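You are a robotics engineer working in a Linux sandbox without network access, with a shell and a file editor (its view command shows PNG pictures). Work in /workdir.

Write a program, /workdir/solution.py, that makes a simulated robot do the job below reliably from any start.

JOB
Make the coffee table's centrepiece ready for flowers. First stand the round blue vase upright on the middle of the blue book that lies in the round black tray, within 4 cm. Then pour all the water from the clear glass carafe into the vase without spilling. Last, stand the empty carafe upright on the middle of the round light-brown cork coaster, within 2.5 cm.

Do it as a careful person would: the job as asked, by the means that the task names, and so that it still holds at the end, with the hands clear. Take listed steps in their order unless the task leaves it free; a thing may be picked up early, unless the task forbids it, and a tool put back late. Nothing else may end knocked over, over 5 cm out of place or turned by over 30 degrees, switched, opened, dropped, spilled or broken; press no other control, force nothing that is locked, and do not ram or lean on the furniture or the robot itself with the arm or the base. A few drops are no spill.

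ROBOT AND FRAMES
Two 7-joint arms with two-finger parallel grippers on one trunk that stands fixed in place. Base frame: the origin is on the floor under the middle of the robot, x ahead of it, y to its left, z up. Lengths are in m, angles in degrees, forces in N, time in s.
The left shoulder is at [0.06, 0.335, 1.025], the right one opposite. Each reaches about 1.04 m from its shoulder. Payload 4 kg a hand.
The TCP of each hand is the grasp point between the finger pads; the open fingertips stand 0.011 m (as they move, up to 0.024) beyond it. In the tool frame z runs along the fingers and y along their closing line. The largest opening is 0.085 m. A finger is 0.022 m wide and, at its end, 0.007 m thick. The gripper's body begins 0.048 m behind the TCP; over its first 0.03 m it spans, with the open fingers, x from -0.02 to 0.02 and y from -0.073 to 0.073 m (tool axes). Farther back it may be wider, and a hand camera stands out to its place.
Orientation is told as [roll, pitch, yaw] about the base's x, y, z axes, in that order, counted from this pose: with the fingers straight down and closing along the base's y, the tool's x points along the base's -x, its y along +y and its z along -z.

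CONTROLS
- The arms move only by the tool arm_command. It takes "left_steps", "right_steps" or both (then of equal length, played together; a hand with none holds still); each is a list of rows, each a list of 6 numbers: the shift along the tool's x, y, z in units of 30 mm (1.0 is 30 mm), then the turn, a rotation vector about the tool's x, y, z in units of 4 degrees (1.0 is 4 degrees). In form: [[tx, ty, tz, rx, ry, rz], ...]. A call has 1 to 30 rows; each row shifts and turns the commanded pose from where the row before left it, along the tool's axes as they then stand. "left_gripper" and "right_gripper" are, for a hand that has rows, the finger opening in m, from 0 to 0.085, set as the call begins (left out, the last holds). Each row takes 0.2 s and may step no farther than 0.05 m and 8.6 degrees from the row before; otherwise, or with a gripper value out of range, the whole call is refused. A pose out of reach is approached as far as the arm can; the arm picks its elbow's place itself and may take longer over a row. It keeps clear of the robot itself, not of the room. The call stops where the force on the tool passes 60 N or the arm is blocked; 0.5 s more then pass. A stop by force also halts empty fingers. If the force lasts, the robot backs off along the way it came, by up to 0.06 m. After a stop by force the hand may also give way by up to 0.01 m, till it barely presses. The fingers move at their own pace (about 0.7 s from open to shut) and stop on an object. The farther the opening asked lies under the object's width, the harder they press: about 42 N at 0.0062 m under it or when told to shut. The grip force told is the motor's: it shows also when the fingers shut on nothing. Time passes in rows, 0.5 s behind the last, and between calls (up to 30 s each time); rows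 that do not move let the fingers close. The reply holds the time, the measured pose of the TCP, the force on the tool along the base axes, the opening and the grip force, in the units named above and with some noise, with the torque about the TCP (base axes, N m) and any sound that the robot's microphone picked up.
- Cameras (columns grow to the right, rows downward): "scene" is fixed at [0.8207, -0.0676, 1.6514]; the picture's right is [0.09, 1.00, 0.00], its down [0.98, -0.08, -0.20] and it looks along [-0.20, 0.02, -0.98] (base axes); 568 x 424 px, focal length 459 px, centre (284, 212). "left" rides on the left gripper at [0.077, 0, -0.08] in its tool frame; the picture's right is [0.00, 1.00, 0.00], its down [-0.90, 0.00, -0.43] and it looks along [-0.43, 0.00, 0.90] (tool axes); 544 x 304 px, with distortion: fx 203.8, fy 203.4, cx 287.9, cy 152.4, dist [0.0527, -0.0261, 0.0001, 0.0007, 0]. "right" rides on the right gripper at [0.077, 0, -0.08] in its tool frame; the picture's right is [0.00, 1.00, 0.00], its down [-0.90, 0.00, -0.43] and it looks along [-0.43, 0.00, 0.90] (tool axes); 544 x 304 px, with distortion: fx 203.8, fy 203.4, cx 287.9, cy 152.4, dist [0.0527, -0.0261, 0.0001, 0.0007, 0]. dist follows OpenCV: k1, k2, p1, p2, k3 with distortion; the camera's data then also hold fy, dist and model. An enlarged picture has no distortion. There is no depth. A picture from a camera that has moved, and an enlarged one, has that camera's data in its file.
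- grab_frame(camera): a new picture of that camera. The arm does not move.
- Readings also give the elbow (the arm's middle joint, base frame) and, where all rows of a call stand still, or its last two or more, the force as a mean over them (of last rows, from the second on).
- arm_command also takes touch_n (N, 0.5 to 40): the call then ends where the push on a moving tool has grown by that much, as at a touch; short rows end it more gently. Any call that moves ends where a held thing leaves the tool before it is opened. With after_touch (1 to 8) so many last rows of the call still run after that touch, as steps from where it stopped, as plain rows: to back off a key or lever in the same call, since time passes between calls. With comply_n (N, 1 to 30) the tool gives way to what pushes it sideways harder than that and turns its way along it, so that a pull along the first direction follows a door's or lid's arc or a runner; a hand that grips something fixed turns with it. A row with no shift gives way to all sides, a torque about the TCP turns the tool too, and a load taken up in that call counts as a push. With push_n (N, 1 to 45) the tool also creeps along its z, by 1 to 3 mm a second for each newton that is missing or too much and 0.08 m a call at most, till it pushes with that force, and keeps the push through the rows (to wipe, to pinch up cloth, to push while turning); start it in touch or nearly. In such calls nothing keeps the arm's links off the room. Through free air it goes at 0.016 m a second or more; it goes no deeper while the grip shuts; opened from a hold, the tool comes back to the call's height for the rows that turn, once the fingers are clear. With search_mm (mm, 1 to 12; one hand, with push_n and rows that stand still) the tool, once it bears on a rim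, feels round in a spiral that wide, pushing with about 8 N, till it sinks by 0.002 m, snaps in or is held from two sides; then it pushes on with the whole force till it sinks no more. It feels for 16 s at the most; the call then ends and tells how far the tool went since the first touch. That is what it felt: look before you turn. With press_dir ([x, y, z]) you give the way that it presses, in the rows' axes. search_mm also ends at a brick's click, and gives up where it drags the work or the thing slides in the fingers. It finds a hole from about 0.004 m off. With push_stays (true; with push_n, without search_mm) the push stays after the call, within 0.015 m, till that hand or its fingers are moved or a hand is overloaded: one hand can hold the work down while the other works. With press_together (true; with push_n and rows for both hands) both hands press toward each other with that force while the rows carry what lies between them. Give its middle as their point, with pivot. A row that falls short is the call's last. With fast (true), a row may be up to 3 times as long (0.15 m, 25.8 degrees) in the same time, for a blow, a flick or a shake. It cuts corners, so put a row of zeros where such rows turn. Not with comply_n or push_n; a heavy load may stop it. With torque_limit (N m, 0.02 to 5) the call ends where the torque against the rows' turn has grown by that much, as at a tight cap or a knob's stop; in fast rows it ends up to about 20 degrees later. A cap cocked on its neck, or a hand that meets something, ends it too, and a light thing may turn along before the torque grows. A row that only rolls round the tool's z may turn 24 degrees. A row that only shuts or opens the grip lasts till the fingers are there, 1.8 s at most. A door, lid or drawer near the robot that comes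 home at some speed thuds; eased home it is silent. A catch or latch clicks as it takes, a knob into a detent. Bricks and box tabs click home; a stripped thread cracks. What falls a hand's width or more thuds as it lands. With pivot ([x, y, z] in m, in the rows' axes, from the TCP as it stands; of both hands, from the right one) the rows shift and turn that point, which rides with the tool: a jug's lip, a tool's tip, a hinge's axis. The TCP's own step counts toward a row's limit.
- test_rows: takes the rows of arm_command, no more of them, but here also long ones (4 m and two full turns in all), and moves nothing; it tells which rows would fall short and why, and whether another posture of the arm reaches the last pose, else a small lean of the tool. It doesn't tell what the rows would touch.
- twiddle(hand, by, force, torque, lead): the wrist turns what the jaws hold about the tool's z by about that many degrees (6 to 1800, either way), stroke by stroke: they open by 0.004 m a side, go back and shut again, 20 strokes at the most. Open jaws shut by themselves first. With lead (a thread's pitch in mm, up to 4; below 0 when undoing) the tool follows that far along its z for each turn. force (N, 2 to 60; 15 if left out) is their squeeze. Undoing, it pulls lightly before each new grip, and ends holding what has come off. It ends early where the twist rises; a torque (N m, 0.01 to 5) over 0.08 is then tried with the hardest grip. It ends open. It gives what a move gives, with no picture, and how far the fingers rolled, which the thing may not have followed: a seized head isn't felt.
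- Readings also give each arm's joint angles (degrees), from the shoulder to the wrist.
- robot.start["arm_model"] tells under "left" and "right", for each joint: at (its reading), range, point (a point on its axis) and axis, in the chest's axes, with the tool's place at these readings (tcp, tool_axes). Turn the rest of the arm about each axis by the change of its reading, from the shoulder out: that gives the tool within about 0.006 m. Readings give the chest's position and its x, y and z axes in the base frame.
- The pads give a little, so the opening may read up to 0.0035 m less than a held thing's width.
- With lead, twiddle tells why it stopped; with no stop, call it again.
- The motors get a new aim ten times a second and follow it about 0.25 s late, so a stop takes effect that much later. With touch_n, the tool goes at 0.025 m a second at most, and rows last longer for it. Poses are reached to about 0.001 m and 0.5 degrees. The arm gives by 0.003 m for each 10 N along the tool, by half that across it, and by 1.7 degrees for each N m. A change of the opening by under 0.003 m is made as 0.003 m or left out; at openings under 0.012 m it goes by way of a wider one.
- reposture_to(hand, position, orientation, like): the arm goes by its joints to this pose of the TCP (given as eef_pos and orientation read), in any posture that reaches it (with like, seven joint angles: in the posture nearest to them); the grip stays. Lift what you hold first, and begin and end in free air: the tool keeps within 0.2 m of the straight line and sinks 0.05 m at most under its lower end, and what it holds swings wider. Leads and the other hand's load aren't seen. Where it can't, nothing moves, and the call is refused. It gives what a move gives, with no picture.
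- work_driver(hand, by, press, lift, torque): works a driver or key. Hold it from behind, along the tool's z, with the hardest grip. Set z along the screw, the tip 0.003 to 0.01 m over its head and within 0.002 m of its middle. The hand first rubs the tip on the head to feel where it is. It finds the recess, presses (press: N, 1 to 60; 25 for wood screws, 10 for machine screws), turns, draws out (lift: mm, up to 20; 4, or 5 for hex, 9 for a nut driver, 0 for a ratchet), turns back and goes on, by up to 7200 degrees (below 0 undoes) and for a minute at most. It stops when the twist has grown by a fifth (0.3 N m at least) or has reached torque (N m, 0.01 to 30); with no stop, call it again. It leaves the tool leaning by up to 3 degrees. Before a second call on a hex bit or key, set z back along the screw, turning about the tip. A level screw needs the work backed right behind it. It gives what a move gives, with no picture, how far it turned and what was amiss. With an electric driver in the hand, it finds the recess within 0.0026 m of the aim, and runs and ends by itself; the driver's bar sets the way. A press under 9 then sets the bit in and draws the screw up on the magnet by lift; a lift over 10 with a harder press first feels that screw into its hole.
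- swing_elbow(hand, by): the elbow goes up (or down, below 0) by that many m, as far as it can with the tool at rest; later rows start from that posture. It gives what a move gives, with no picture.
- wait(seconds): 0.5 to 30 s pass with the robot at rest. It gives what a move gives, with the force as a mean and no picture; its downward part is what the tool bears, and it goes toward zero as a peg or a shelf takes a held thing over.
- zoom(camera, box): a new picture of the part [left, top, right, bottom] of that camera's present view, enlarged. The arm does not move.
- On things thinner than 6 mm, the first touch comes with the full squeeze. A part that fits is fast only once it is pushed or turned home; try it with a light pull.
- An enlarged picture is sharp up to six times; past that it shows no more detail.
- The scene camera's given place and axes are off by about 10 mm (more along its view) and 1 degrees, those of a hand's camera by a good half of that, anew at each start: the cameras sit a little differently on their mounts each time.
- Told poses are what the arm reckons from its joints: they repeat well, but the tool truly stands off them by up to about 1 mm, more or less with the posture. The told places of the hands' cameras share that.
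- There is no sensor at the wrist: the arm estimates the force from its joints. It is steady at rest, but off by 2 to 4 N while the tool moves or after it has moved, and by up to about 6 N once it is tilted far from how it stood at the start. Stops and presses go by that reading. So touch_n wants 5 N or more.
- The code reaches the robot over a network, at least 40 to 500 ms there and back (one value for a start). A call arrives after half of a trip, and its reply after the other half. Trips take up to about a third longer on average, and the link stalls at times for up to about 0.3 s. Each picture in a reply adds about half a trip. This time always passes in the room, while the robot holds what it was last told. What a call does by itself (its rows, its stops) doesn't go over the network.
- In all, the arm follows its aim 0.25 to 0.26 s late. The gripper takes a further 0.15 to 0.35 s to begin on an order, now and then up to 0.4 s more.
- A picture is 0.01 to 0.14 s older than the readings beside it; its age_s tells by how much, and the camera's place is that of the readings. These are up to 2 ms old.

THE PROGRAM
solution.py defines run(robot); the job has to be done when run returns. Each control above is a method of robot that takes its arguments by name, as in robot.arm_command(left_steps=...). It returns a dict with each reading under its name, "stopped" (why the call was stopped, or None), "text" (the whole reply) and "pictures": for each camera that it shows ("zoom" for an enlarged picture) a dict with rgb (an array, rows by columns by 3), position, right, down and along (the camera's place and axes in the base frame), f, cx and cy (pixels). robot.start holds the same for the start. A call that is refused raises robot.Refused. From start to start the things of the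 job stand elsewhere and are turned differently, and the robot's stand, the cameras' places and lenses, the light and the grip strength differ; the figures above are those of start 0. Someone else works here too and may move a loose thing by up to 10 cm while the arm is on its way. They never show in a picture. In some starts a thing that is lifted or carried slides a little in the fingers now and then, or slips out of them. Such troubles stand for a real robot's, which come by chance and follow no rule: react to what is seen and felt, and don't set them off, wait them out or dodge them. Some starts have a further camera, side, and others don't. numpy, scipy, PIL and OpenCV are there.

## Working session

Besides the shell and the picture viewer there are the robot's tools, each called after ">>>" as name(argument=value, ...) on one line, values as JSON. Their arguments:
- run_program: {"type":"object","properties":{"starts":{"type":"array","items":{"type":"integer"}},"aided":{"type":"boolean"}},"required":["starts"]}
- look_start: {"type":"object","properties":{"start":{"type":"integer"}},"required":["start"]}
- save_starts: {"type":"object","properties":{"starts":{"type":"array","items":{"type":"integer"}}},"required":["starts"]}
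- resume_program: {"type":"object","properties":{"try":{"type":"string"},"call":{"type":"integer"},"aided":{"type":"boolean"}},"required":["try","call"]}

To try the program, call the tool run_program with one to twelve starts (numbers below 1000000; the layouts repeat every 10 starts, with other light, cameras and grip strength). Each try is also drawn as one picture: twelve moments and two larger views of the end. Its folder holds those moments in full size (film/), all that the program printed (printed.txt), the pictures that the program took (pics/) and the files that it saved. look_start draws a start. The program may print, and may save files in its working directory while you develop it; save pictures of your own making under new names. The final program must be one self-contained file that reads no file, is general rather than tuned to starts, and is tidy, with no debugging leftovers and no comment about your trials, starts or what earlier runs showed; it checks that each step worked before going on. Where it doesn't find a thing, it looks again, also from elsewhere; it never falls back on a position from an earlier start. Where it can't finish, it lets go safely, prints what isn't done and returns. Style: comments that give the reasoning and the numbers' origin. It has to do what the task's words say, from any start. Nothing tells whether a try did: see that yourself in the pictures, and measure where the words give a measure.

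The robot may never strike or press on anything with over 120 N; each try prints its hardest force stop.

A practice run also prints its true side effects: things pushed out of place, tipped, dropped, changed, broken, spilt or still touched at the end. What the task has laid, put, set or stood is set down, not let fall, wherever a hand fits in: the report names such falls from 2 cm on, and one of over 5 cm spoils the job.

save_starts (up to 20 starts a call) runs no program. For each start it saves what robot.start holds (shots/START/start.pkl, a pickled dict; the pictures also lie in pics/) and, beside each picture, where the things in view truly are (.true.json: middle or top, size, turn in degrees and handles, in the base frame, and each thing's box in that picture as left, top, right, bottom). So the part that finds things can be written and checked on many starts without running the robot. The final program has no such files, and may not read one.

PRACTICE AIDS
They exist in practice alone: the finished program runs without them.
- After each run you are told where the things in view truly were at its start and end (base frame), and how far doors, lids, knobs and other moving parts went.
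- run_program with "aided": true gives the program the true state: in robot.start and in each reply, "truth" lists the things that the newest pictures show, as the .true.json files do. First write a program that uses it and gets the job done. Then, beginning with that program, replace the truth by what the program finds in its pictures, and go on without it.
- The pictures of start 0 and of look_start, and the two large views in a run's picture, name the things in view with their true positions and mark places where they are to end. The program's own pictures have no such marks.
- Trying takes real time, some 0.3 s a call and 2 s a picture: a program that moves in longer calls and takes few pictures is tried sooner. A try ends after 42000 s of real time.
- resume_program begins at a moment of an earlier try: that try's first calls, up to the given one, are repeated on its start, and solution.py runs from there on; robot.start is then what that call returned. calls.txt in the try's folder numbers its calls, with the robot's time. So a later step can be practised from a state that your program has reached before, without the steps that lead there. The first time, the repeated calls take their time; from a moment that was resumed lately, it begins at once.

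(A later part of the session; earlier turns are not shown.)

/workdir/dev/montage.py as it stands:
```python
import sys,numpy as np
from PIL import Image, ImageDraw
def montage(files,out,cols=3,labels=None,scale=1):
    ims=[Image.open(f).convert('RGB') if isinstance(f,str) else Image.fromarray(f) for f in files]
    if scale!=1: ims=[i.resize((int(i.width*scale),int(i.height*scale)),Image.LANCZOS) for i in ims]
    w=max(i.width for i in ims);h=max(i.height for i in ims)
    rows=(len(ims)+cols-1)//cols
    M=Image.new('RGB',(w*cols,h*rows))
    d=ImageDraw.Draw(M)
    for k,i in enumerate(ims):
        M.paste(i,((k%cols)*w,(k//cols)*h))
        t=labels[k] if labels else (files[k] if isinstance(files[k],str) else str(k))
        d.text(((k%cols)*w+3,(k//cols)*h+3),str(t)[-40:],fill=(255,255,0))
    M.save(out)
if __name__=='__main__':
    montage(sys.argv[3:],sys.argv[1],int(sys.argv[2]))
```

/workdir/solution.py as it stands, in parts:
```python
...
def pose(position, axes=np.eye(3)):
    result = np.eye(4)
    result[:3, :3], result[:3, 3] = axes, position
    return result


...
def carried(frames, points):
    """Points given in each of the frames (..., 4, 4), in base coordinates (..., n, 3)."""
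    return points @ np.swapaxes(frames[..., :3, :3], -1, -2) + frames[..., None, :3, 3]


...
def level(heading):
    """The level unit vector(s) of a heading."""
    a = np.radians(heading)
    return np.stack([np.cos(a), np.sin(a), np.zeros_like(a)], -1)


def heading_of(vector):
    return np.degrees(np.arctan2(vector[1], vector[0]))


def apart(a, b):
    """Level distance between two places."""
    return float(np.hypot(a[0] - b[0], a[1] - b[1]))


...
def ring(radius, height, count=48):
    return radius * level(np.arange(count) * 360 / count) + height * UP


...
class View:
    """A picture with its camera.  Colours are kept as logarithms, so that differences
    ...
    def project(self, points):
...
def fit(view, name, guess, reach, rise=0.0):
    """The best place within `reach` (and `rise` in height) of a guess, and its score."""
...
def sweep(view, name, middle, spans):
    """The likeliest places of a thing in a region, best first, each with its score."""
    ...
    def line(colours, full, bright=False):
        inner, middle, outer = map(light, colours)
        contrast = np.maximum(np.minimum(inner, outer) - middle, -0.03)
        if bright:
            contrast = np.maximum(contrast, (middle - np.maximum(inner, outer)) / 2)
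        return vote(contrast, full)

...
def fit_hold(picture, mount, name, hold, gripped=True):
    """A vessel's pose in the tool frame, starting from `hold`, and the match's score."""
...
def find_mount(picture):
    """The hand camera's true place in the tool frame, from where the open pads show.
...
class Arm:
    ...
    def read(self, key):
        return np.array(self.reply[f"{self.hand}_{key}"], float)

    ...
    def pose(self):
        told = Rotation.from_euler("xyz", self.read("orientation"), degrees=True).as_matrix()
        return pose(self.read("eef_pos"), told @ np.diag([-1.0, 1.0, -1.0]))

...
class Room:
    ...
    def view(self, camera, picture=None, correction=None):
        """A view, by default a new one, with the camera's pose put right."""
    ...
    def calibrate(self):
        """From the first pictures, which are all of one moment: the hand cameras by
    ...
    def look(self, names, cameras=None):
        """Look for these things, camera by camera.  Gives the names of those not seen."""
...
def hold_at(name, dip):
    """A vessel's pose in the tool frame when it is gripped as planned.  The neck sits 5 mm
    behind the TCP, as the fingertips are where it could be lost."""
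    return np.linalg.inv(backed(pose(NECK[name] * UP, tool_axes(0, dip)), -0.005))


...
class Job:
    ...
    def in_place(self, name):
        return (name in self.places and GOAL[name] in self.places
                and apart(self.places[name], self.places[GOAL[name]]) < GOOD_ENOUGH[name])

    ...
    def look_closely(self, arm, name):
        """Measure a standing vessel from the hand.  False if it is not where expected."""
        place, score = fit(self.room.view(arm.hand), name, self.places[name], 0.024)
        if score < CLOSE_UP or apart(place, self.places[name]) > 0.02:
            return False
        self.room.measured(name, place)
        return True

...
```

View /tmp/m204.png

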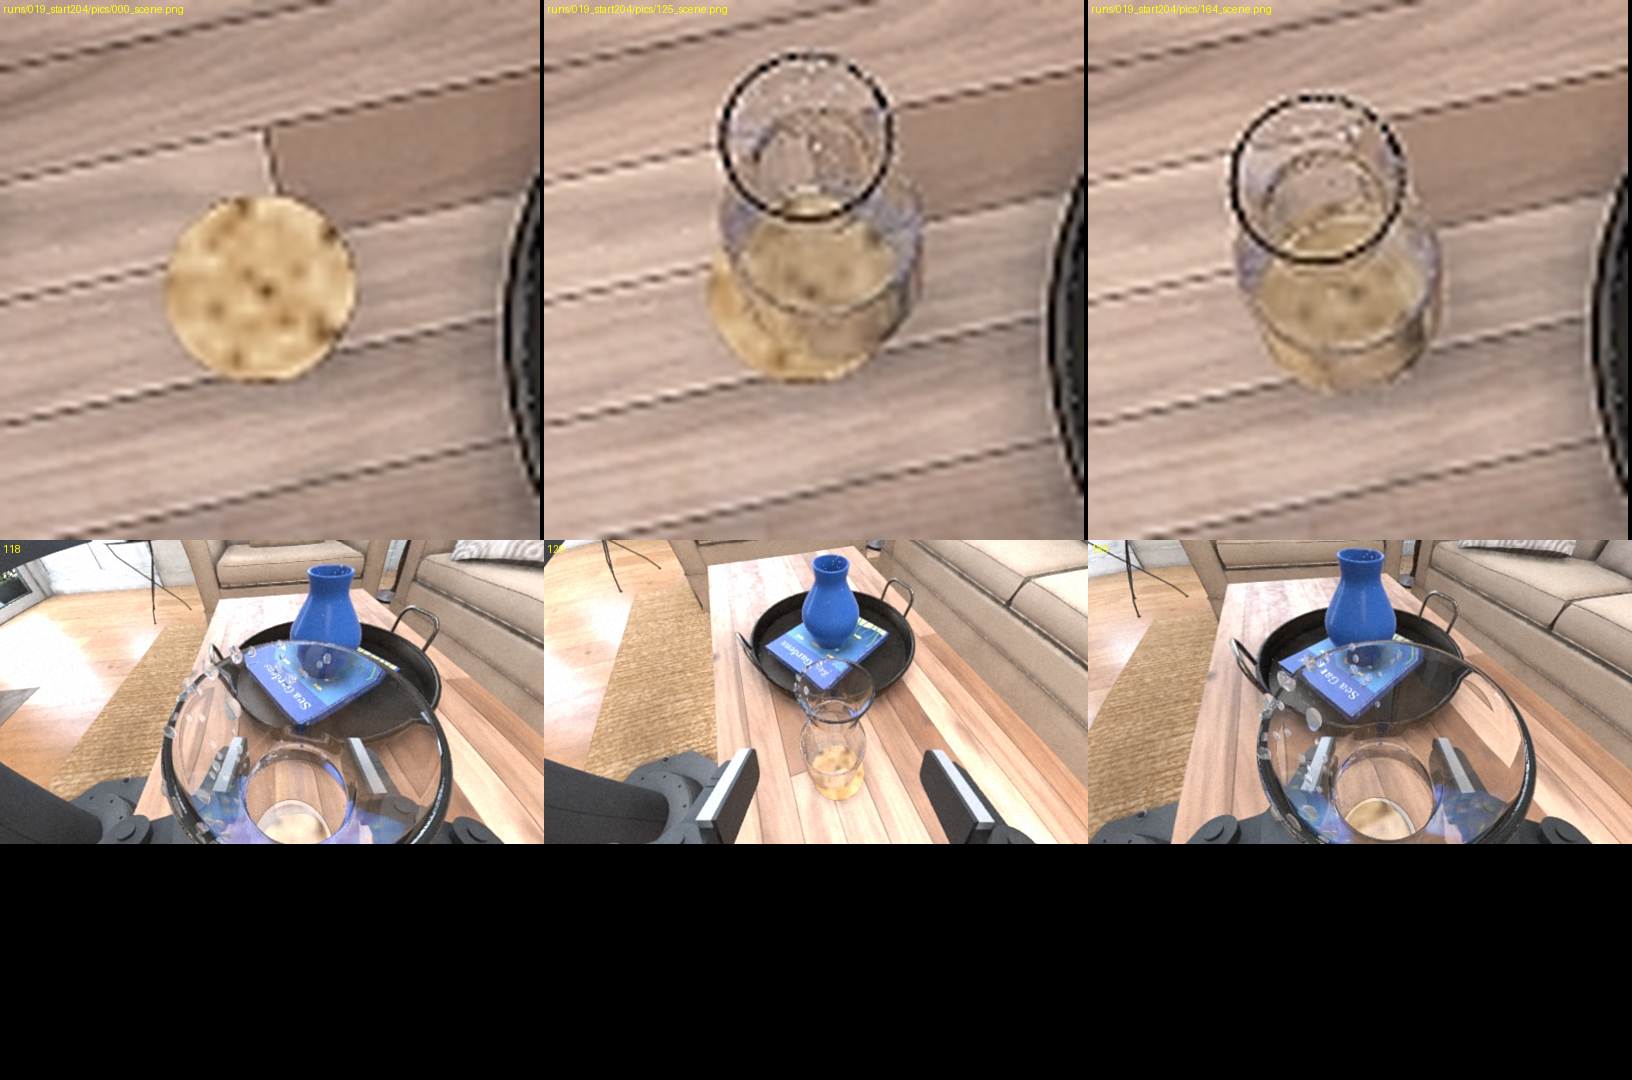

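```bash
cd /workdir && cat > dev/t20.py <<'E'
import sys,glob,json,numpy as np
from PIL import Image
from multiprocessing import Pool
sys.path.insert(0,'/workdir')
import solution as S
def load(f):
    p=json.load(open(f[:-4]+'.json')); p['rgb']=np.array(Image.open(f).convert('RGB')); return p
def one(d):
    out=[d]
    fs=sorted(glob.glob(d+'/pics/*scene.png'))
    for name in ('coaster','book'):
        first=None; line=[]
        for f in fs:
            v=S.View(load(f))
            mid=np.array([*S.WORK_MIDDLE,S.BOOK_Z if name=='book' else S.TABLE_Z])
            pl,sc=S.sweep(v,name,mid,S.WORK_SPANS)[0]
            if first is None and sc>0.6: first=pl
            e=(pl-first)*1000 if first is not None else [0,0]
            line.append(f"{f[-13:-10]}:({e[0]:.0f},{e[1]:.0f}){sc:.2f}")
        out.append(name+' '+' '.join(line))
    return '\n'.join(out)
if __name__=='__main__':
    with Pool(4) as p:
        for r in p.map(one,sorted(glob.glob(sys.argv[1]))): print(r)
E
cat runs/019_start204/pics/005_scene.json; python3 dev/t20.py 'runs/019_*'
```

```text
{"position": [0.8308, -0.1102, 1.6431], "right": [0.2278, 0.9737, 0.0], "down": [0.9409, -0.2201, -0.2574], "along": [-0.2506, 0.0586, -0.9663], "f": 392.2, "cx": 284.0, "cy": 212.0, "age_s": 0.03}runs/019_start200
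coaster 000:(0,0)0.74 005:(0,0)0.74 009:(0,0)0.74 028:(0,0)0.74 029:(0,0)0.74 032:(0,0)0.75 045:(0,0)0.74 049:(-155,658)0.17 068:(-154,655)0.16 072:(0,0)0.75 092:(0,0)0.74 093:(0,0)0.74 096:(4,-2)0.25 110:(-152,663)0.14
book 000:(0,0)0.76 005:(0,0)0.76 009:(1,1)0.73 028:(-0,0)0.76 029:(-0,0)0.76 032:(0,-1)0.66 045:(-0,-1)0.67 049:(-0,-1)0.68 068:(-0,-1)0.68 072:(6,-9)0.49 092:(17,34)0.47 093:(17,33)0.49 096:(-0,-0)0.67 110:(-0,-1)0.67
runs/019_start201
coaster 000:(0,0)0.73 005:(0,0)0.73 009:(0,0)0.72 027:(0,0)0.73 028:(0,0)0.72 032:(0,0)0.73 045:(0,0)0.73 049:(0,0)0.73 068:(0,0)0.73 071:(0,0)0.72 095:(0,0)0.72 096:(0,0)0.72 099:(-236,628)0.24 115:(-238,627)0.21
book 000:(0,0)0.77 005:(0,-1)0.81 009:(0,1)0.61 027:(1,-0)0.49 028:(1,-0)0.49 032:(1,-2)0.74 045:(0,-0)0.74 049:(0,-0)0.74 068:(0,-0)0.74 071:(1,-0)0.52 095:(1,1)0.51 096:(1,-1)0.51 099:(0,-0)0.74 115:(0,-0)0.74
runs/019_start202
coaster 000:(0,0)0.74 005:(0,-0)0.76 009:(0,-0)0.74 028:(0,0)0.75 029:(0,-0)0.75 033:(0,0)0.74 047:(0,1)0.75 051:(0,0)0.76 070:(0,-0)0.75 074:(0,-0)0.74 095:(0,-0)0.76 096:(0,-1)0.75 099:(-61,495)0.12 114:(82,217)0.14
book 000:(0,0)0.78 005:(0,-0)0.78 009:(0,-0)0.78 028:(0,-0)0.78 029:(0,-0)0.78 033:(1,0)0.49 047:(0,-0)0.76 051:(0,-0)0.76 070:(0,-0)0.76 074:(1,-0)0.59 095:(1,-0)0.58 096:(1,-0)0.58 099:(0,-0)0.76 114:(0,-0)0.76
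runs/019_start203
coaster 000:(0,0)0.73 005:(1,-1)0.72 009:(0,0)0.71 027:(0,0)0.71 028:(0,0)0.71 032:(0,-1)0.74 045:(0,-1)0.72 049:(0,0)0.74 068:(0,0)0.73 072:(0,0)0.73 095:(0,0)0.76 096:(0,0)0.74 099:(-105,501)0.23 115:(1,3)0.24
book 000:(0,0)0.61 005:(-1,1)0.72 009:(1,2)0.49 027:(-1,1)0.69 028:(-1,1)0.69 032:(-0,-1)0.65 045:(-1,1)0.70 049:(-1,1)0.71 068:(-1,1)0.71 072:(-2,4)0.53 095:(-1,2)0.56 096:(-1,2)0.57 099:(-1,1)0.71 115:(-1,1)0.71
runs/019_start204
coaster 000:(0,0)0.74 005:(0,0)0.74 009:(0,0)0.74 016:(-1,0)0.73 019:(0,0)0.73 039:(-1,0)0.73 040:(0,-1)0.73 044:(0,0)0.72 058:(0,0)0.74 062:(0,-1)0.74 081:(-1,0)0.73 085:(0,0)0.72 108:(-1,1)0.72 109:(-1,0)0.71 112:(0,-2)0.51 125:(3,0)0.57 128:(3,-1)0.55 145:(0,0)0.57 146:(0,0)0.58 149:(2,-2)0.52 164:(8,-5)0.31
book 000:(0,0)0.79 005:(0,0)0.79 009:(0,0)0.79 016:(0,0)0.79 019:(0,0)0.79 039:(0,0)0.79 040:(0,0)0.79 044:(1,-2)0.59 058:(0,0)0.74 062:(0,0)0.75 081:(0,0)0.74 085:(-0,2)0.59 108:(0,1)0.60 109:(0,1)0.59 112:(0,0)0.74 125:(0,0)0.74 128:(0,0)0.74 145:(0,0)0.74 146:(0,0)0.74 149:(0,0)0.74 164:(0,0)0.74
runs/019_start205
coaster 000:(0,0)0.76 005:(0,0)0.77 009:(0,0)0.77 029:(0,0)0.76 030:(0,0)0.76 034:(0,0)0.77 048:(0,0)0.77 052:(-2,1)0.57 071:(0,0)0.75 074:(0,0)0.76 094:(0,0)0.75 095:(0,0)0.75 098:(-40,614)0.26 112:(-40,612)0.27
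book 000:(0,0)0.77 005:(0,1)0.82 009:(40,16)0.38 029:(0,-1)0.59 030:(0,-1)0.59 034:(1,-1)0.73 048:(0,1)0.75 052:(0,1)0.75 071:(0,1)0.75 074:(-1,2)0.56 094:(-1,2)0.59 095:(-1,2)0.58 098:(0,1)0.75 112:(0,1)0.75
runs/019_start206
coaster 000:(0,0)0.74 005:(0,0)0.74 009:(0,0)0.73 028:(0,0)0.74 029:(0,0)0.73 033:(0,0)0.75 046:(0,0)0.74 050:(-370,-19)0.11 069:(-132,516)0.14 072:(0,0)0.74 096:(0,0)0.74 097:(0,0)0.73 100:(-133,506)0.13 114:(-130,513)0.11
book 000:(0,0)0.84 005:(-0,0)0.83 009:(-0,-1)0.56 028:(-0,-1)0.65 029:(-0,-1)0.65 033:(0,-0)0.72 046:(-0,0)0.76 050:(0,0)0.76 069:(-0,0)0.76 072:(-0,0)0.63 096:(-0,-0)0.65 097:(-0,-0)0.65 100:(-0,0)0.76 114:(-0,0)0.76
runs/019_start207
coaster 000:(0,0)0.75 005:(0,0)0.76 009:(0,0)0.75 028:(0,0)0.75 029:(0,0)0.75 033:(0,0)0.75 047:(0,0)0.76 051:(0,0)0.75 070:(-1,0)0.75 073:(-1,0)0.75 097:(0,0)0.75 098:(0,0)0.75 101:(-248,510)0.22 115:(-3,-4)0.41
book 000:(0,0)0.72 005:(0,0)0.71 009:(0,0)0.71 028:(0,0)0.71 029:(0,0)0.71 033:(1,-1)0.54 047:(0,-0)0.70 051:(0,-0)0.70 070:(0,-0)0.70 073:(-0,1)0.51 097:(0,1)0.53 098:(0,1)0.53 101:(0,-0)0.69 115:(0,-0)0.70
runs/019_start208
coaster 000:(0,0)0.76 005:(0,1)0.76 009:(0,0)0.76 027:(0,1)0.77 028:(0,1)0.75 032:(0,1)0.77 045:(0,1)0.77 049:(-133,625)0.26 068:(1,-1)0.76 072:(0,1)0.76 095:(0,1)0.76 096:(0,1)0.77 099:(-133,625)0.24 113:(-140,619)0.23
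book 000:(0,0)0.85 005:(0,0)0.85 009:(0,-0)0.65 027:(-1,0)0.64 028:(-1,0)0.64 032:(-0,0)0.76 045:(-0,1)0.82 049:(-0,1)0.81 068:(-0,1)0.81 072:(1,-2)0.47 095:(0,-2)0.55 096:(0,-2)0.54 099:(-0,1)0.81 113:(-0,1)0.82
runs/019_start209
coaster 000:(0,0)0.50 005:(0,0)0.50 009:(0,0)0.51 027:(0,0)0.50 028:(0,0)0.50 032:(0,0)0.51 045:(0,0)0.52 049:(0,0)0.50 068:(0,0)0.51 073:(0,0)0.49 093:(0,0)0.50 094:(0,0)0.49 097:(0,0)0.27 112:(0,0)0.18
book 000:(0,0)0.82 005:(-0,0)0.82 009:(0,0)0.83 027:(0,0)0.83 028:(0,0)0.83 032:(0,-1)0.70 045:(-0,0)0.80 049:(-0,-0)0.82 068:(-0,-0)0.81 073:(-0,0)0.67 093:(0,0)0.69 094:(0,0)0.70 097:(-0,0)0.80 112:(-0,0)0.80
```

>>> save_starts(starts=[200,201,202,203,204,205,206,207,208,209])

```text
shots/200: start.pkl, pics/000_scene.true.json, pics/000_right.true.json, pics/000_left.true.json, pics/000_side.true.json
shots/201: start.pkl, pics/000_scene.true.json, pics/000_right.true.json, pics/000_left.true.json, pics/000_side.true.json
shots/202: start.pkl, pics/000_scene.true.json, pics/000_right.true.json, pics/000_left.true.json
shots/203: start.pkl, pics/000_scene.true.json, pics/000_right.true.json, pics/000_left.true.json, pics/000_side.true.json
shots/204: start.pkl, pics/000_scene.true.json, pics/000_right.true.json, pics/000_left.true.json, pics/000_side.true.json
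shots/205: start.pkl, pics/000_scene.true.json, pics/000_right.true.json, pics/000_left.true.json, pics/000_side.true.json
shots/206: start.pkl, pics/000_scene.true.json, pics/000_right.true.json, pics/000_left.true.json, pics/000_side.true.json
shots/207: start.pkl, pics/000_scene.true.json, pics/000_right.true.json, pics/000_left.true.json, pics/000_side.true.json
shots/208: start.pkl, pics/000_scene.true.json, pics/000_right.true.json, pics/000_left.true.json, pics/000_side.true.json
shots/209: start.pkl, pics/000_scene.true.json, pics/000_right.true.json, pics/000_left.true.json
```

```bash
cd /workdir && ls runs/019_start204/pics | grep png | tr '\n' ' '; echo; ls runs/019_start209/pics | grep png | tr '\n' ' '; echo; cat runs/019_start204/pics/010_right.json; cat dev/hooks.py | head -80
```

```text
000_left.png 000_right.png 000_scene.png 000_side.png 005_scene.png 009_scene.png 010_right.png 012_right.png 016_scene.png 019_scene.png 020_right.png 022_right.png 024_right.png 027_right.png 030_right.png 033_right.png 035_right.png 038_right.png 039_scene.png 040_scene.png 044_scene.png 045_right.png 047_right.png 051_right.png 058_scene.png 062_scene.png 063_right.png 065_right.png 068_right.png 070_right.png 072_right.png 075_right.png 077_right.png 080_right.png 081_scene.png 085_scene.png 086_right.png 088_right.png 091_right.png 093_right.png 096_right.png 098_right.png 100_right.png 101_right.png 104_right.png 108_scene.png 109_scene.png 112_scene.png 113_right.png 115_right.png 118_right.png 125_scene.png 128_scene.png 129_right.png 131_right.png 133_right.png 135_right.png 138_right.png 140_right.png 142_right.png 144_right.png 145_scene.png 146_scene.png 149_scene.png 150_right.png 152_right.png 155_right.png 159_right.png 164_scene.png 
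000_left.png 000_right.png 000_scene.png 005_scene.png 009_scene.png 010_left.png 012_left.png 014_left.png 017_left.png 019_left.png 021_left.png 024_left.png 026_left.png 027_scene.png 028_scene.png 032_scene.png 033_left.png 035_left.png 039_left.png 045_scene.png 049_scene.png 050_left.png 052_left.png 055_left.png 057_left.png 059_left.png 062_left.png 064_left.png 067_left.png 068_scene.png 073_scene.png 074_left.png 077_left.png 079_left.png 082_left.png 084_left.png 087_left.png 089_left.png 093_scene.png 094_scene.png 097_scene.png 098_left.png 099_right.png 100_left.png 102_left.png 105_left.png 112_scene.png 113_left.png 114_right.png 
{"position": [0.4359, -0.3999, 0.7853], "right": [0.8653, -0.5012, -0.0031], "down": [-0.4721, -0.813, -0.3409], "along": [0.1683, 0.2963, -0.9401], "f": 203.8, "cx": 287.9, "cy": 152.4, "fy": 203.4, "dist": [0.0527, -0.0261, 0.0001, 0.0007, 0], "model": "radial", "age_s": 0.019}

# ---- development hooks
import time as _time
np.set_printoptions(precision=1,suppress=True,linewidth=200)
_N={'round vase':'vase','hardback book':'book','carafe':'carafe','coaster':'coaster'}
_S={'t':0,'truth':{},'n':0}
def _log(*a): print(f"[{_S['n']:3d} {_S['t']:5.1f}]",*a,flush=True)
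def _true(name):
    t=_S['truth'].get(name)
    return None if t is None else np.r_[t['centre'][:2],t['centre'][2]-HEIGHT[name]/2]
def _err(name,p):
    t=_true(name); return (p*1000).round() if t is None else f'err {(p-t)*1000}'
class _Spy:
    def __init__(s,r):
        s._r=r; s.start=r.start; s.Refused=r.Refused; s._note(r.start)
    def _note(s,rep):
        _S['t']=rep.get('time',_S['t'])
        for t in rep.get('truth') or []:
            if t['name'] in _N:
                n=_N[t['name']]; old=_S['truth'].get(n); job=_S.get('job')
                if old and job and np.linalg.norm(np.subtract(old['centre'],t['centre']))>0.004 and not any(a.held==n for a in job.arms.values()): _log('TRUTH MOVED',n,old['centre'],t['centre'],t['tilt'])
                _S['truth'][n]=t
    def __getattr__(s,k):
        f=getattr(s._r,k)
        def g(**a):
            _S['n']+=1
            try: rep=f(**a)
            except s.Refused as e: _log('REFUSED',k,e); raise
            s._note(rep)
            if k=='test_rows':
                if 'fall short' in rep['text']: _log('test',rep['text'][:170])
            elif k not in('grab_frame','zoom'):
                x=[l[:110] for l in rep['text'].split('\n') if not l.startswith(('left','right','chest','time'))]
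                if x: _log(k,x)
            return rep
        return g
def _wrap(cls,name,after):
    f=getattr(cls,name)
    def g(self,*a,**k):
        r=f(self,*a,**k); after(self,r,*a,**k); return r
    setattr(cls,name,g)
_fh=fit_hold
def fit_hold(*a,**k):
    r=_fh(*a,**k); _S['fit']=r; return r
_fit=fit
def fit(*a,**k):
    r=_fit(*a,**k); _S['fit']=r
    if a[1]=='vase' and a[3]==0.024 and any(x.held=='carafe' for x in _S['job'].arms.values()): _log('aim',_err('vase',r[0]),'shift',(r[0]-a[2])*1000,round(r[1],2))
    return r
_wrap(Room,'look',lambda s,r,names,cameras=None:_log('look',*[f'{n} {_err(n,s.places[n])}' for n in names if n in s.places],'MISSING' if r else '',r or ''))
_wrap(Room,'calibrate',lambda s,r:_log('mounts',[(a.mount-MOUNT)*1000 for a in s.arms.values()]))
_wrap(Job,'look_closely',lambda s,r,arm,name:_log('close',name,r,_err(name,_S['fit'][0]),round(_S['fit'][1],2)))
_wrap(Job,'choose_grasp',lambda s,r,name:(_S.update(dip=r[1]),_log('GRASP',name,r[0].hand,r[1])))
_wrap(Job,'bring_to_vase',lambda s,r,arm:_log('style',np.array(r)))
_wrap(Job,'water_runs',lambda s,r,*a:_log('water',r,round(getattr(s,'moving',0),3)))
def _hold(s,r,arm,*a,**k):
    n=arm.held; v=arm.pose@arm.hold; t=_S['truth'].get(n); d=np.linalg.inv(hold_at(n,_S['dip']))@arm.hold
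    e='' if t is None else f"centre err {(carried(v,HEIGHT[n]/2*UP)[0]-t['centre'])*1000} true tilt {t['tilt']}"
    _log('hold rim',(carried(d,HEIGHT[n]*UP)[0]-HEIGHT[n]*UP)*1000,f"lean {np.degrees(d[:2,2])} q {_S['fit'][1]:.2f} tilt {tilt_of(v):.0f}",e,'w',(arm.read('width')*1000).round(1),arm.read('finger_force'),'F',arm.read('contact_force'))
_wrap(Job,'check_hold',_hold)
def _mv(s,r,way,pace,**k):
    d,a=difference(s.pose,way[-1])
    if len(way)>1 or d>0.003: _log(s.hand,'at',(s.pose[:3,3]*1000).round(),f'miss {d*1000:.1f} {a:.1f}','q',s.read('joint angles').round())
_wrap(Arm,'move',_mv)
_lg=Job.let_go
def _let(s,arm):
    if arm.held: _log('release foot',(arm.pose@arm.hold)[:3,3]*1000,_S['truth'].get(arm.held,{}).get('foot_top_z'),'F',arm.read('contact_force'))
    _lg(s,arm)
Job.let_go=_let
if DRY:
    def _tip(self,arm,style):
        _log('dry pour ok',arm.can_go(pouring(arm.hold,self.places['vase'],style,[*tilts_between(0,128,10),*tilts_between(128,0,10)]))); self.poured=True; return True
    Job.tip=_tip
else:
    _ch=Job.check_hold
    def _probe(s,arm):
        if 90<tilt_of(arm.pose@arm.hold)<114 and not _S.get('in') and PROBE:
            _S['in']=1; s.water_runs(arm); _S['in']=0
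        return _ch(s,arm)
```

```bash
cd /workdir && cat > dev/t21.py <<'E'
"""Replay the fixed camera's calibration from a run's pictures."""
import sys,glob,json,pickle,re,numpy as np
from PIL import Image
from multiprocessing import Pool
sys.path.insert(0,'/workdir')
import solution as S
np.set_printoptions(precision=1,suppress=True,linewidth=200)
N={'round vase':'vase','hardback book':'book','carafe':'carafe','coaster':'coaster'}
def load(f):
    p=json.load(open(f[:-4]+'.json')); p['rgb']=np.array(Image.open(f).convert('RGB')); return p
class R: pass
def one(d):
    out=[d]; st=int(d.split('start')[1])
    r=R(); r.start=pickle.load(open(f'shots/{st}/start.pkl','rb'))
    tj=json.load(open(f'shots/{st}/pics/000_scene.true.json'))
    tj=tj if isinstance(tj,list) else tj['things']
    T={N[t['name']]:np.array(t['centre']) for t in tj if t['name'] in N}
    job=S.Job(r); room=job.room
    oa=room.anchor
    fs=[f for f in sorted(glob.glob(d+'/pics/*.png')) if '/000_' not in f and 'zoom' not in f]
    first=load(fs[0])
    def errs():
        v=room.view('scene',first)
        return ' '.join(f"{n} {(S.fit(v,n,np.r_[T[n][:2],S.BOOK_Z if n=='book' else S.TABLE_Z],0.05)[0]-T[n])[:2]*1000}" for n in ('coaster','book'))
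    def anchor(c,p,px,doubt):
        oa(c,p,px,doubt)
        if c=='scene':
            n=min(T,key=lambda n:S.apart(T[n],p))
            out.append(f'  anchor {n} err {(p-T[n])[:2]*1000} doubt {doubt*1000:.1f} corr {room.corrections[c][:3]*1000} {room.corrections[c][3:]} -> {errs()}')
    room.anchor=anchor
    out.append('  raw '+errs())
    room.calibrate()
    told={}
    for h,a in job.arms.items():
        v=S.View(r.start['pictures'][h]); told[h]=v.axes.T@(v.position-a.read('eef_pos'))
    groups=[]
    for i,f in enumerate(fs):
        if 'scene' in f: groups.append([f])
        elif 'side' not in f: groups[-1].append(f)
    def feed(f):
        cam=f[:-4].split('_')[-1]; p=load(f)
        r.grab_frame=lambda camera:{'pictures':{camera:p}}
        if cam in told:
            v=S.View(p); job.arms[cam].reply={f'{cam}_eef_pos':v.position-v.axes@told[cam]}
        return cam
    for k,g in enumerate(groups):
        if k and len(groups[k-1])==1 and (k==1 or len(g)==9):
            feed(groups[k-1][0]); room.look(("book","coaster","vase","carafe"),['scene'])
            name='carafe' if job.in_place('vase') else 'vase'
            for f in g[1:5]:
                cam=feed(f); ok=job.look_closely(job.arms[cam],name)
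                out.append(f'  close {name} {f[-13:]} {ok} {(room.places[name]-T[name])[:2]*1000}')
    return '\n'.join(out)
if __name__=='__main__':
    with Pool(4) as p:
        for r in p.map(one,sorted(sum((glob.glob(a) for a in sys.argv[1:]),[]))): print(r)
E
python3 dev/t21.py 'runs/019_start20[4579]'
```

```text
runs/019_start204
  raw coaster [-13.8  -3.1] book [-9.8 -3.8]
  anchor vase err [ 0.5 -0.5] doubt 8.0 corr [ 3.8  0.5 -1.4] [ 0.1 -0.6  0.1] -> coaster [ 3.1 -0.6] book [ 6.  -1.5]
  anchor vase err [-1.  0.] doubt 4.9 corr [ 3.9  0.7 -1.4] [ 0.1 -0.6  0.1] -> coaster [3.1 0. ] book [ 6.8 -1.5]
  anchor book err [2.5 1. ] doubt 7.2 corr [ 3.8  0.8 -1.1] [ 0.2 -0.5  0.3] -> coaster [1.9 1.3] book [3.7 0. ]
  anchor book err [ 2.5 -1.2] doubt 11.3 corr [ 3.7  0.8 -1.5] [ 0.2 -0.5  0.3] -> coaster [1.2 0.6] book [3.8 0. ]
  anchor coaster err [0.5 2.3] doubt 6.7 corr [ 3.8  0.7 -1.5] [ 0.2 -0.5  0.3] -> coaster [1.2 1.3] book [3. 0.]
  anchor coaster err [-0.1 -0.9] doubt 6.9 corr [ 3.8  0.7 -1.7] [ 0.2 -0.5  0.3] -> coaster [0.6 0.6] book [3. 0.]
  anchor vase err [-1.  -0.7] doubt 1.5 corr [ 4.   0.6 -1.8] [ 0.2 -0.5  0.4] -> coaster [1.9 0.6] book [3. 0.]
  close vase 010_right.png True [-1.  -0.7]
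  close vase 012_right.png False [-1.  -0.7]
  anchor vase err [71.5 35.8] doubt 1.5 corr [ 4.   0.4 -1.8] [ 0.2 -0.5  0.4] -> coaster [1.9 0.6] book [3. 0.]
  close vase 020_right.png True [71.5 35.8]
  close vase 022_right.png True [71.5 35.8]
  close vase 024_right.png True [71.5 35.5]
  close vase 027_right.png True [71.5 35.8]
  anchor carafe err [-1.3 -1.3] doubt 1.5 corr [-0.3 -0.8 -7.7] [ 0.3 -0.6  0.5] -> coaster [ 0.6 -0.6] book [ 0.7 -3. ]
  close carafe 063_right.png True [-1.3 -1.3]
  close carafe 065_right.png True [-1.  -1.3]
  close carafe 068_right.png True [-2.5 -2.3]
  close carafe 070_right.png True [-1.8 -1.5]
  anchor coaster err [-6.8 14.2] doubt 1.5 corr [-4.3 -6.8 -4.4] [ 0.6 -0.8  0.7] -> coaster [0.6 0. ] book [-0.8 -0.8]
  close carafe 129_right.png True [-377.8   28.3]
  close carafe 131_right.png True [-378.    28.3]
  close carafe 133_right.png True [-377.5   28.3]
  close carafe 135_right.png True [-376.5   29.8]
runs/019_start205
  raw coaster [12.5 19.4] book [ 9.7 14.3]
  anchor vase err [1.5 6.5] doubt 7.7 corr [-2.6 -2.5  0.1] [-0.3  0.4  0.1] -> coaster [1.9 9.4] book [-1.5  3. ]
  anchor coaster err [-7.2  6. ] doubt 9.2 corr [-3.  -2.6 -0.3] [-0.4  0.5 -0.1] -> coaster [-2.5  7.5] book [-3.7  0.8]
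  anchor coaster err [2.1 3.5] doubt 7.0 corr [-2.7 -2.8  0.7] [-0.5  0.5 -0.1] -> coaster [-0.6  6.2] book [-2.2 -0.8]
  anchor vase err [-1.5 -0.8] doubt 1.5 corr [-3.5 -4.7 -1.7] [-0.5  0.5  0.2] -> coaster [-1.2  2.5] book [-6.  -5.3]
  close vase /010_left.png True [-1.5 -0.8]
  close vase /012_left.png True [-1.5 -0.3]
  close vase /015_left.png True [-1.2 -0.3]
  close vase /017_left.png True [-1.2  0. ]
  anchor carafe err [0.  0.2] doubt 1.5 corr [ 0.1 -7.9  9.3] [-0.5  0.6  0. ] -> coaster [0. 0.] book [-3.  -2.3]
  close carafe 053_right.png True [0.  0.2]
  close carafe 055_right.png True [1.  0.5]
  close carafe 058_right.png True [1.3 0.7]
  close carafe 060_right.png True [1.5 1.2]
runs/019_start207
  raw coaster [15.   4.4] book [21.7  8.2]
  anchor vase err [-2.5  0.5] doubt 7.7 corr [-3.  -2.3  1.1] [-0.3  0.5  0.1] -> coaster [ 1.9 -5. ] book [ 8.2 -1.5]
  anchor vase err [3.5 7.5] doubt 6.5 corr [-2.4 -1.5  0.8] [-0.2  0.4  0. ] -> coaster [ 5.  -1.9] book [11.2  1.5]
  anchor book err [-5.3  0.5] doubt 7.3 corr [-3.9 -0.7 -4.9] [-0.1  0.6  0.8] -> coaster [-1.2  1.9] book [1.5 2.3]
  anchor coaster err [-11.1   6.7] doubt 11.3 corr [-4.1 -0.9 -7.3] [-0.1  0.7  0.8] -> coaster [-3.1  3.1] book [0.  2.3]
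  anchor coaster err [4.5 4.9] doubt 10.8 corr [-3.9 -0.7 -5.7] [-0.1  0.6  0.8] -> coaster [-1.9  3.1] book [0.8 3. ]
  anchor vase err [2.  0.7] doubt 1.5 corr [-3.1 -1.8 -7.3] [-0.1  0.5  1.2] -> coaster [0.6 3.1] book [1.5 0.8]
  close vase 010_right.png True [2.  0.7]
  close vase 012_right.png True [2.  0.7]
  close vase 014_right.png True [1.5 0.5]
  close vase 017_right.png True [1.5 0.5]
  anchor carafe err [ 0.5 -2. ] doubt 1.5 corr [-4.6 -4.5 -6.2] [-0.1  0.4  0.7] -> coaster [ 1.2 -0.6] book [ 4.5 -0.8]
  close carafe 052_right.png True [ 0.5 -2. ]
  close carafe 054_right.png True [ 0.7 -2.3]
  close carafe 057_right.png True [ 0.2 -2.3]
  close carafe 059_right.png True [ 1. -2.]
runs/019_start209
  raw coaster [-7.5  8.1] book [-19.5   5.3]
  anchor vase err [ 8.5 -3.5] doubt 6.3 corr [ 3.4 -1.5 -0.5] [-0.3 -0.6  0.1] -> coaster [13.8 -0.6] book [ 0.8 -4.5]
  anchor vase err [2.5 3. ] doubt 6.4 corr [ 2.9 -1.  -0.5] [-0.2 -0.5  0.1] -> coaster [11.2  2.5] book [-2.3 -0.8]
  anchor carafe err [ 0.  -1.5] doubt 6.9 corr [ 1.6 -2.  -1.2] [-0.2 -0.5 -0. ] -> coaster [8.8 1.3] book [-3. -3.]
  anchor book err [11.  -2.7] doubt 7.8 corr [ 1.1 -2.1  0.2] [-0.3 -0.7 -0.8] -> coaster [8.8 0.6] book [ 4.5 -3.7]
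  anchor book err [4.3 1. ] doubt 13.0 corr [ 1.1 -2.2  0.8] [-0.3 -0.7 -0.7] -> coaster [8.8 0.6] book [ 3.7 -3. ]
  anchor coaster err [ 8.9 -1.6] doubt 9.2 corr [ 1.  -2.1  1.3] [-0.3 -0.7 -0.8] -> coaster [8.1 0. ] book [ 4.5 -3. ]
  anchor coaster err [0.8 0.2] doubt 6.8 corr [ 2.1 -2.2  0.8] [-0.4 -0.7 -1. ] -> coaster [6.2 0. ] book [ 4.5 -3.7]
  anchor vase err [2.2 3.5] doubt 1.5 corr [ 1.9 -0.7  0.8] [-0.3 -0.6 -1.2] -> coaster [4.4 3.1] book [ 3.7 -0.7]
  close vase /010_left.png True [2.2 3.5]
  close vase /012_left.png True [2. 3.]
  close vase /014_left.png True [2.  3.3]
  close vase /017_left.png True [1.8 2.3]
  anchor carafe err [0.8 4.8] doubt 1.5 corr [-1.9  2.1 -2.8] [-0.4 -0.7 -0.8] -> coaster [5.  4.4] book [ 1.5 -0.7]
  close carafe /050_left.png True [0.8 4.8]
  close carafe /052_left.png True [0.8 3.5]
  close carafe /055_left.png True [0.8 2.8]
  close carafe /057_left.png True [1.8 1.5]
```

```bash
cd /workdir && cat > dev/t22.py <<'E'
import sys,glob,json,pickle,numpy as np,cv2
from PIL import Image
sys.path.insert(0,'/workdir'); sys.path.insert(0,'/workdir/dev')
import solution as S
from montage import montage
np.set_printoptions(precision=1,suppress=True,linewidth=200)
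def load(f):
    p=json.load(open(f[:-4]+'.json')); p['rgb']=np.array(Image.open(f).convert('RGB')); return p
class R: pass
d,dip,h=sys.argv[1],int(sys.argv[2]),sys.argv[3]; st=int(d.split('start')[1])
r=R(); r.start=pickle.load(open(f'shots/{st}/start.pkl','rb'))
arm=S.Arm(r,h); mount=S.find_mount(r.start['pictures'][h])[0]
v=S.View(r.start['pictures'][h]); cam=np.linalg.inv(arm.pose)@S.pose(v.position,v.axes)
print('mount',(mount-S.MOUNT)*1000)
hold=S.hold_at('carafe',dip); ims=[];labs=[]
for n in sys.argv[4:]:
    if n=='-': hold=S.hold_at('carafe',dip); print(); continue
    p=load(f'{d}/pics/{n}_{h}.png'); v=S.View(p); tool=S.pose(v.position,v.axes)@np.linalg.inv(cam)
    hold,q=S.fit_hold(p,mount,'carafe',hold)
    dd=np.linalg.inv(S.hold_at('carafe',dip))@hold; w=tool@hold
    print(n,'rim',(S.carried(dd,0.25*S.UP)[0]-0.25*S.UP)*1000,'lean',np.degrees(dd[:2,2]),f'q {q:.2f}','foot',w[:3,3]*1000,'world lean',np.degrees(w[:2,2]),'heading',round(S.heading_of(tool[:3,2])),'dip',np.degrees(-np.arcsin(tool[2,2])).round(1))
    inward=np.linalg.inv(hold); v.position,v.axes=S.carried(inward,mount)[0],inward[:3,:3]@S.MOUNT_AXES
    im=cv2.resize(p['rgb'],None,fx=2,fy=2,interpolation=cv2.INTER_CUBIC)
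    o=S.level(np.linspace(-115,115,24))
    for pts,c in((S.ring(.036,.25),(255,0,0)),(0.0265*o+(0.1865-0.3*0.0265*o[:,:1])*S.UP,(0,255,0)),(S.ring(.044,.006),(255,0,255))):
        for u in v.project(pts): cv2.circle(im,tuple((u*2).astype(int)),1,c,-1)
    ims.append(im[150:,280:960]);labs.append(n)
montage(ims[-9:],'/tmp/h.png',3,labels=labs[-9:])
E
python3 dev/t22.py runs/019_start204 30 right 072 075 077 080 086 088 091 093 096 098 100 101 104 113 115 118 - 138 140 142 144 150 152 155 159; python3 dev/t22.py runs/019_start204 30 right 075 080 113 115 118 - 140 150 155 159 >/dev/null
```

```text
mount [ 2.1 -4.1  9.9]
072 rim [10.3  0.1 -0.8] lean [ 8.3 -0.5] q 0.43 foot [ 917.5 -133.9  429.9] world lean [ 0.6 -0.4] heading 28 dip 22.0
075 rim [10.2  0.2 -1.3] lean [8.3 0.7] q 0.44 foot [ 919.7 -137.9  430. ] world lean [0.1 0.6] heading 28 dip 22.0
077 rim [10.2  0.2 -1.3] lean [8.6 0.7] q 0.44 foot [ 919.8 -138.4  445.3] world lean [0.2 0.7] heading 28 dip 21.9
080 rim [12.2 -0.2 -2.1] lean [ 9.5 -0.2] q 0.41 foot [ 915.3 -135.8  571.2] world lean [1.5 0.3] heading 28 dip 21.9
086 rim [12.2 -0.2 -2.4] lean [9.3 0. ] q 0.40 foot [679.1  61.5 576.8] world lean [-0.1 -0.1] heading 42 dip 20.5
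088 rim [11.9  0.7 -1.8] lean [8.8 0.2] q 0.25 foot [810.   -5.3 623.5] world lean [-30.4  39.2] heading 32 dip 36.2
091 rim [11.9  0.9 -2.1] lean [8.6 1. ] q 0.37 foot [847.3  20.7 648.5] world lean [-41.5  38. ] heading 29 dip 31.6
093 rim [12.1  0.1 -2.6] lean [9.5 1.2] q 0.36 foot [857.8  42.6 712.5] world lean [-45.   35.1] heading 26 dip 26.5
096 rim [11.9 -0.4 -2.3] lean [ 8.3 -0.5] q 0.31 foot [855.3  81.5 766. ] world lean [-46.9  27.7] heading 28 dip 18.9
098 rim [11.9 -0.4 -2.3] lean [ 8.3 -0.7] q 0.41 foot [824.3 131.8 834.2] world lean [-42.1  17.4] heading 32 dip 8.2
100 rim [11.9 -0.4 -2.3] lean [ 8.3 -0.7] q 0.43 foot [824.6 131.7 834.2] world lean [-42.2  17.4] heading 32 dip 8.2
101 rim [11.9 -0.4 -2.3] lean [ 8.3 -0.7] q 0.43 foot [824.5 131.7 834.2] world lean [-42.2  17.4] heading 32 dip 8.2
104 rim [11.9 -0.4 -2.3] lean [ 8.3 -0.7] q 0.43 foot [824.6 131.7 834.3] world lean [-42.2  17.4] heading 32 dip 8.2
113 rim [12.1 -0.  -1.8] lean [12.3  0. ] q 0.26 foot [ 548.1 -137.9  572.3] world lean [0.  4.2] heading 83 dip 21.8
115 rim [12.9  0.7 -1.5] lean [12.3  2.4] q 0.24 foot [ 558.  -120.2  466.2] world lean [-2.2  0.5] heading 83 dip 17.8
118 rim [12.7  0.3 -1.9] lean [11.8  1.4] q 0.24 foot [ 545.7 -117.1  438.4] world lean [ 1.  -0.6] heading 84 dip 17.5

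138 rim [-0.2 -0.8 -0.5] lean [-0.5 -1.4] q 0.40 foot [ 539.1 -102.8  435.6] world lean [ 0.9 -0.7] heading 70 dip 30.2
140 rim [-0.8 -1.1 -0.5] lean [-1.2 -1.2] q 0.35 foot [ 541.  -100.7  435.7] world lean [ 0.4 -1.3] heading 70 dip 30.1
142 rim [-1.3 -0.9 -0.5] lean [-1.4 -1. ] q 0.35 foot [542.3 -99.8 449.8] world lean [ 0.1 -1.5] heading 70 dip 30.1
144 rim [ 0.7 -1.1 -0.5] lean [ 0.5 -1.2] q 0.29 foot [ 539.2 -106.5  571.2] world lean [0.9 0.3] heading 70 dip 30.1
150 rim [ 0.2 -1.1 -0.3] lean [ 0.2 -1.2] q 0.33 foot [ 547.7 -119.6  570.3] world lean [ 0.2 -0.2] heading 68 dip 29.6
152 rim [ 5.3 -1.5 -1. ] lean [ 4.8 -1.7] q 0.40 foot [ 541.1 -131.4  464.8] world lean [2.3 3.8] heading 68 dip 29.6
155 rim [13.5 -2.  -3.6] lean [ 9.3 -2.6] q 0.32 foot [ 544.  -131.9  439.2] world lean [2.  4.5] heading 67 dip 25.6
159 rim [13.9 -1.8 -3.7] lean [ 9.7 -2.4] q 0.30 foot [ 549.4 -123.1  437.1] world lean [0.1 0.8] heading 67 dip 21.0
```

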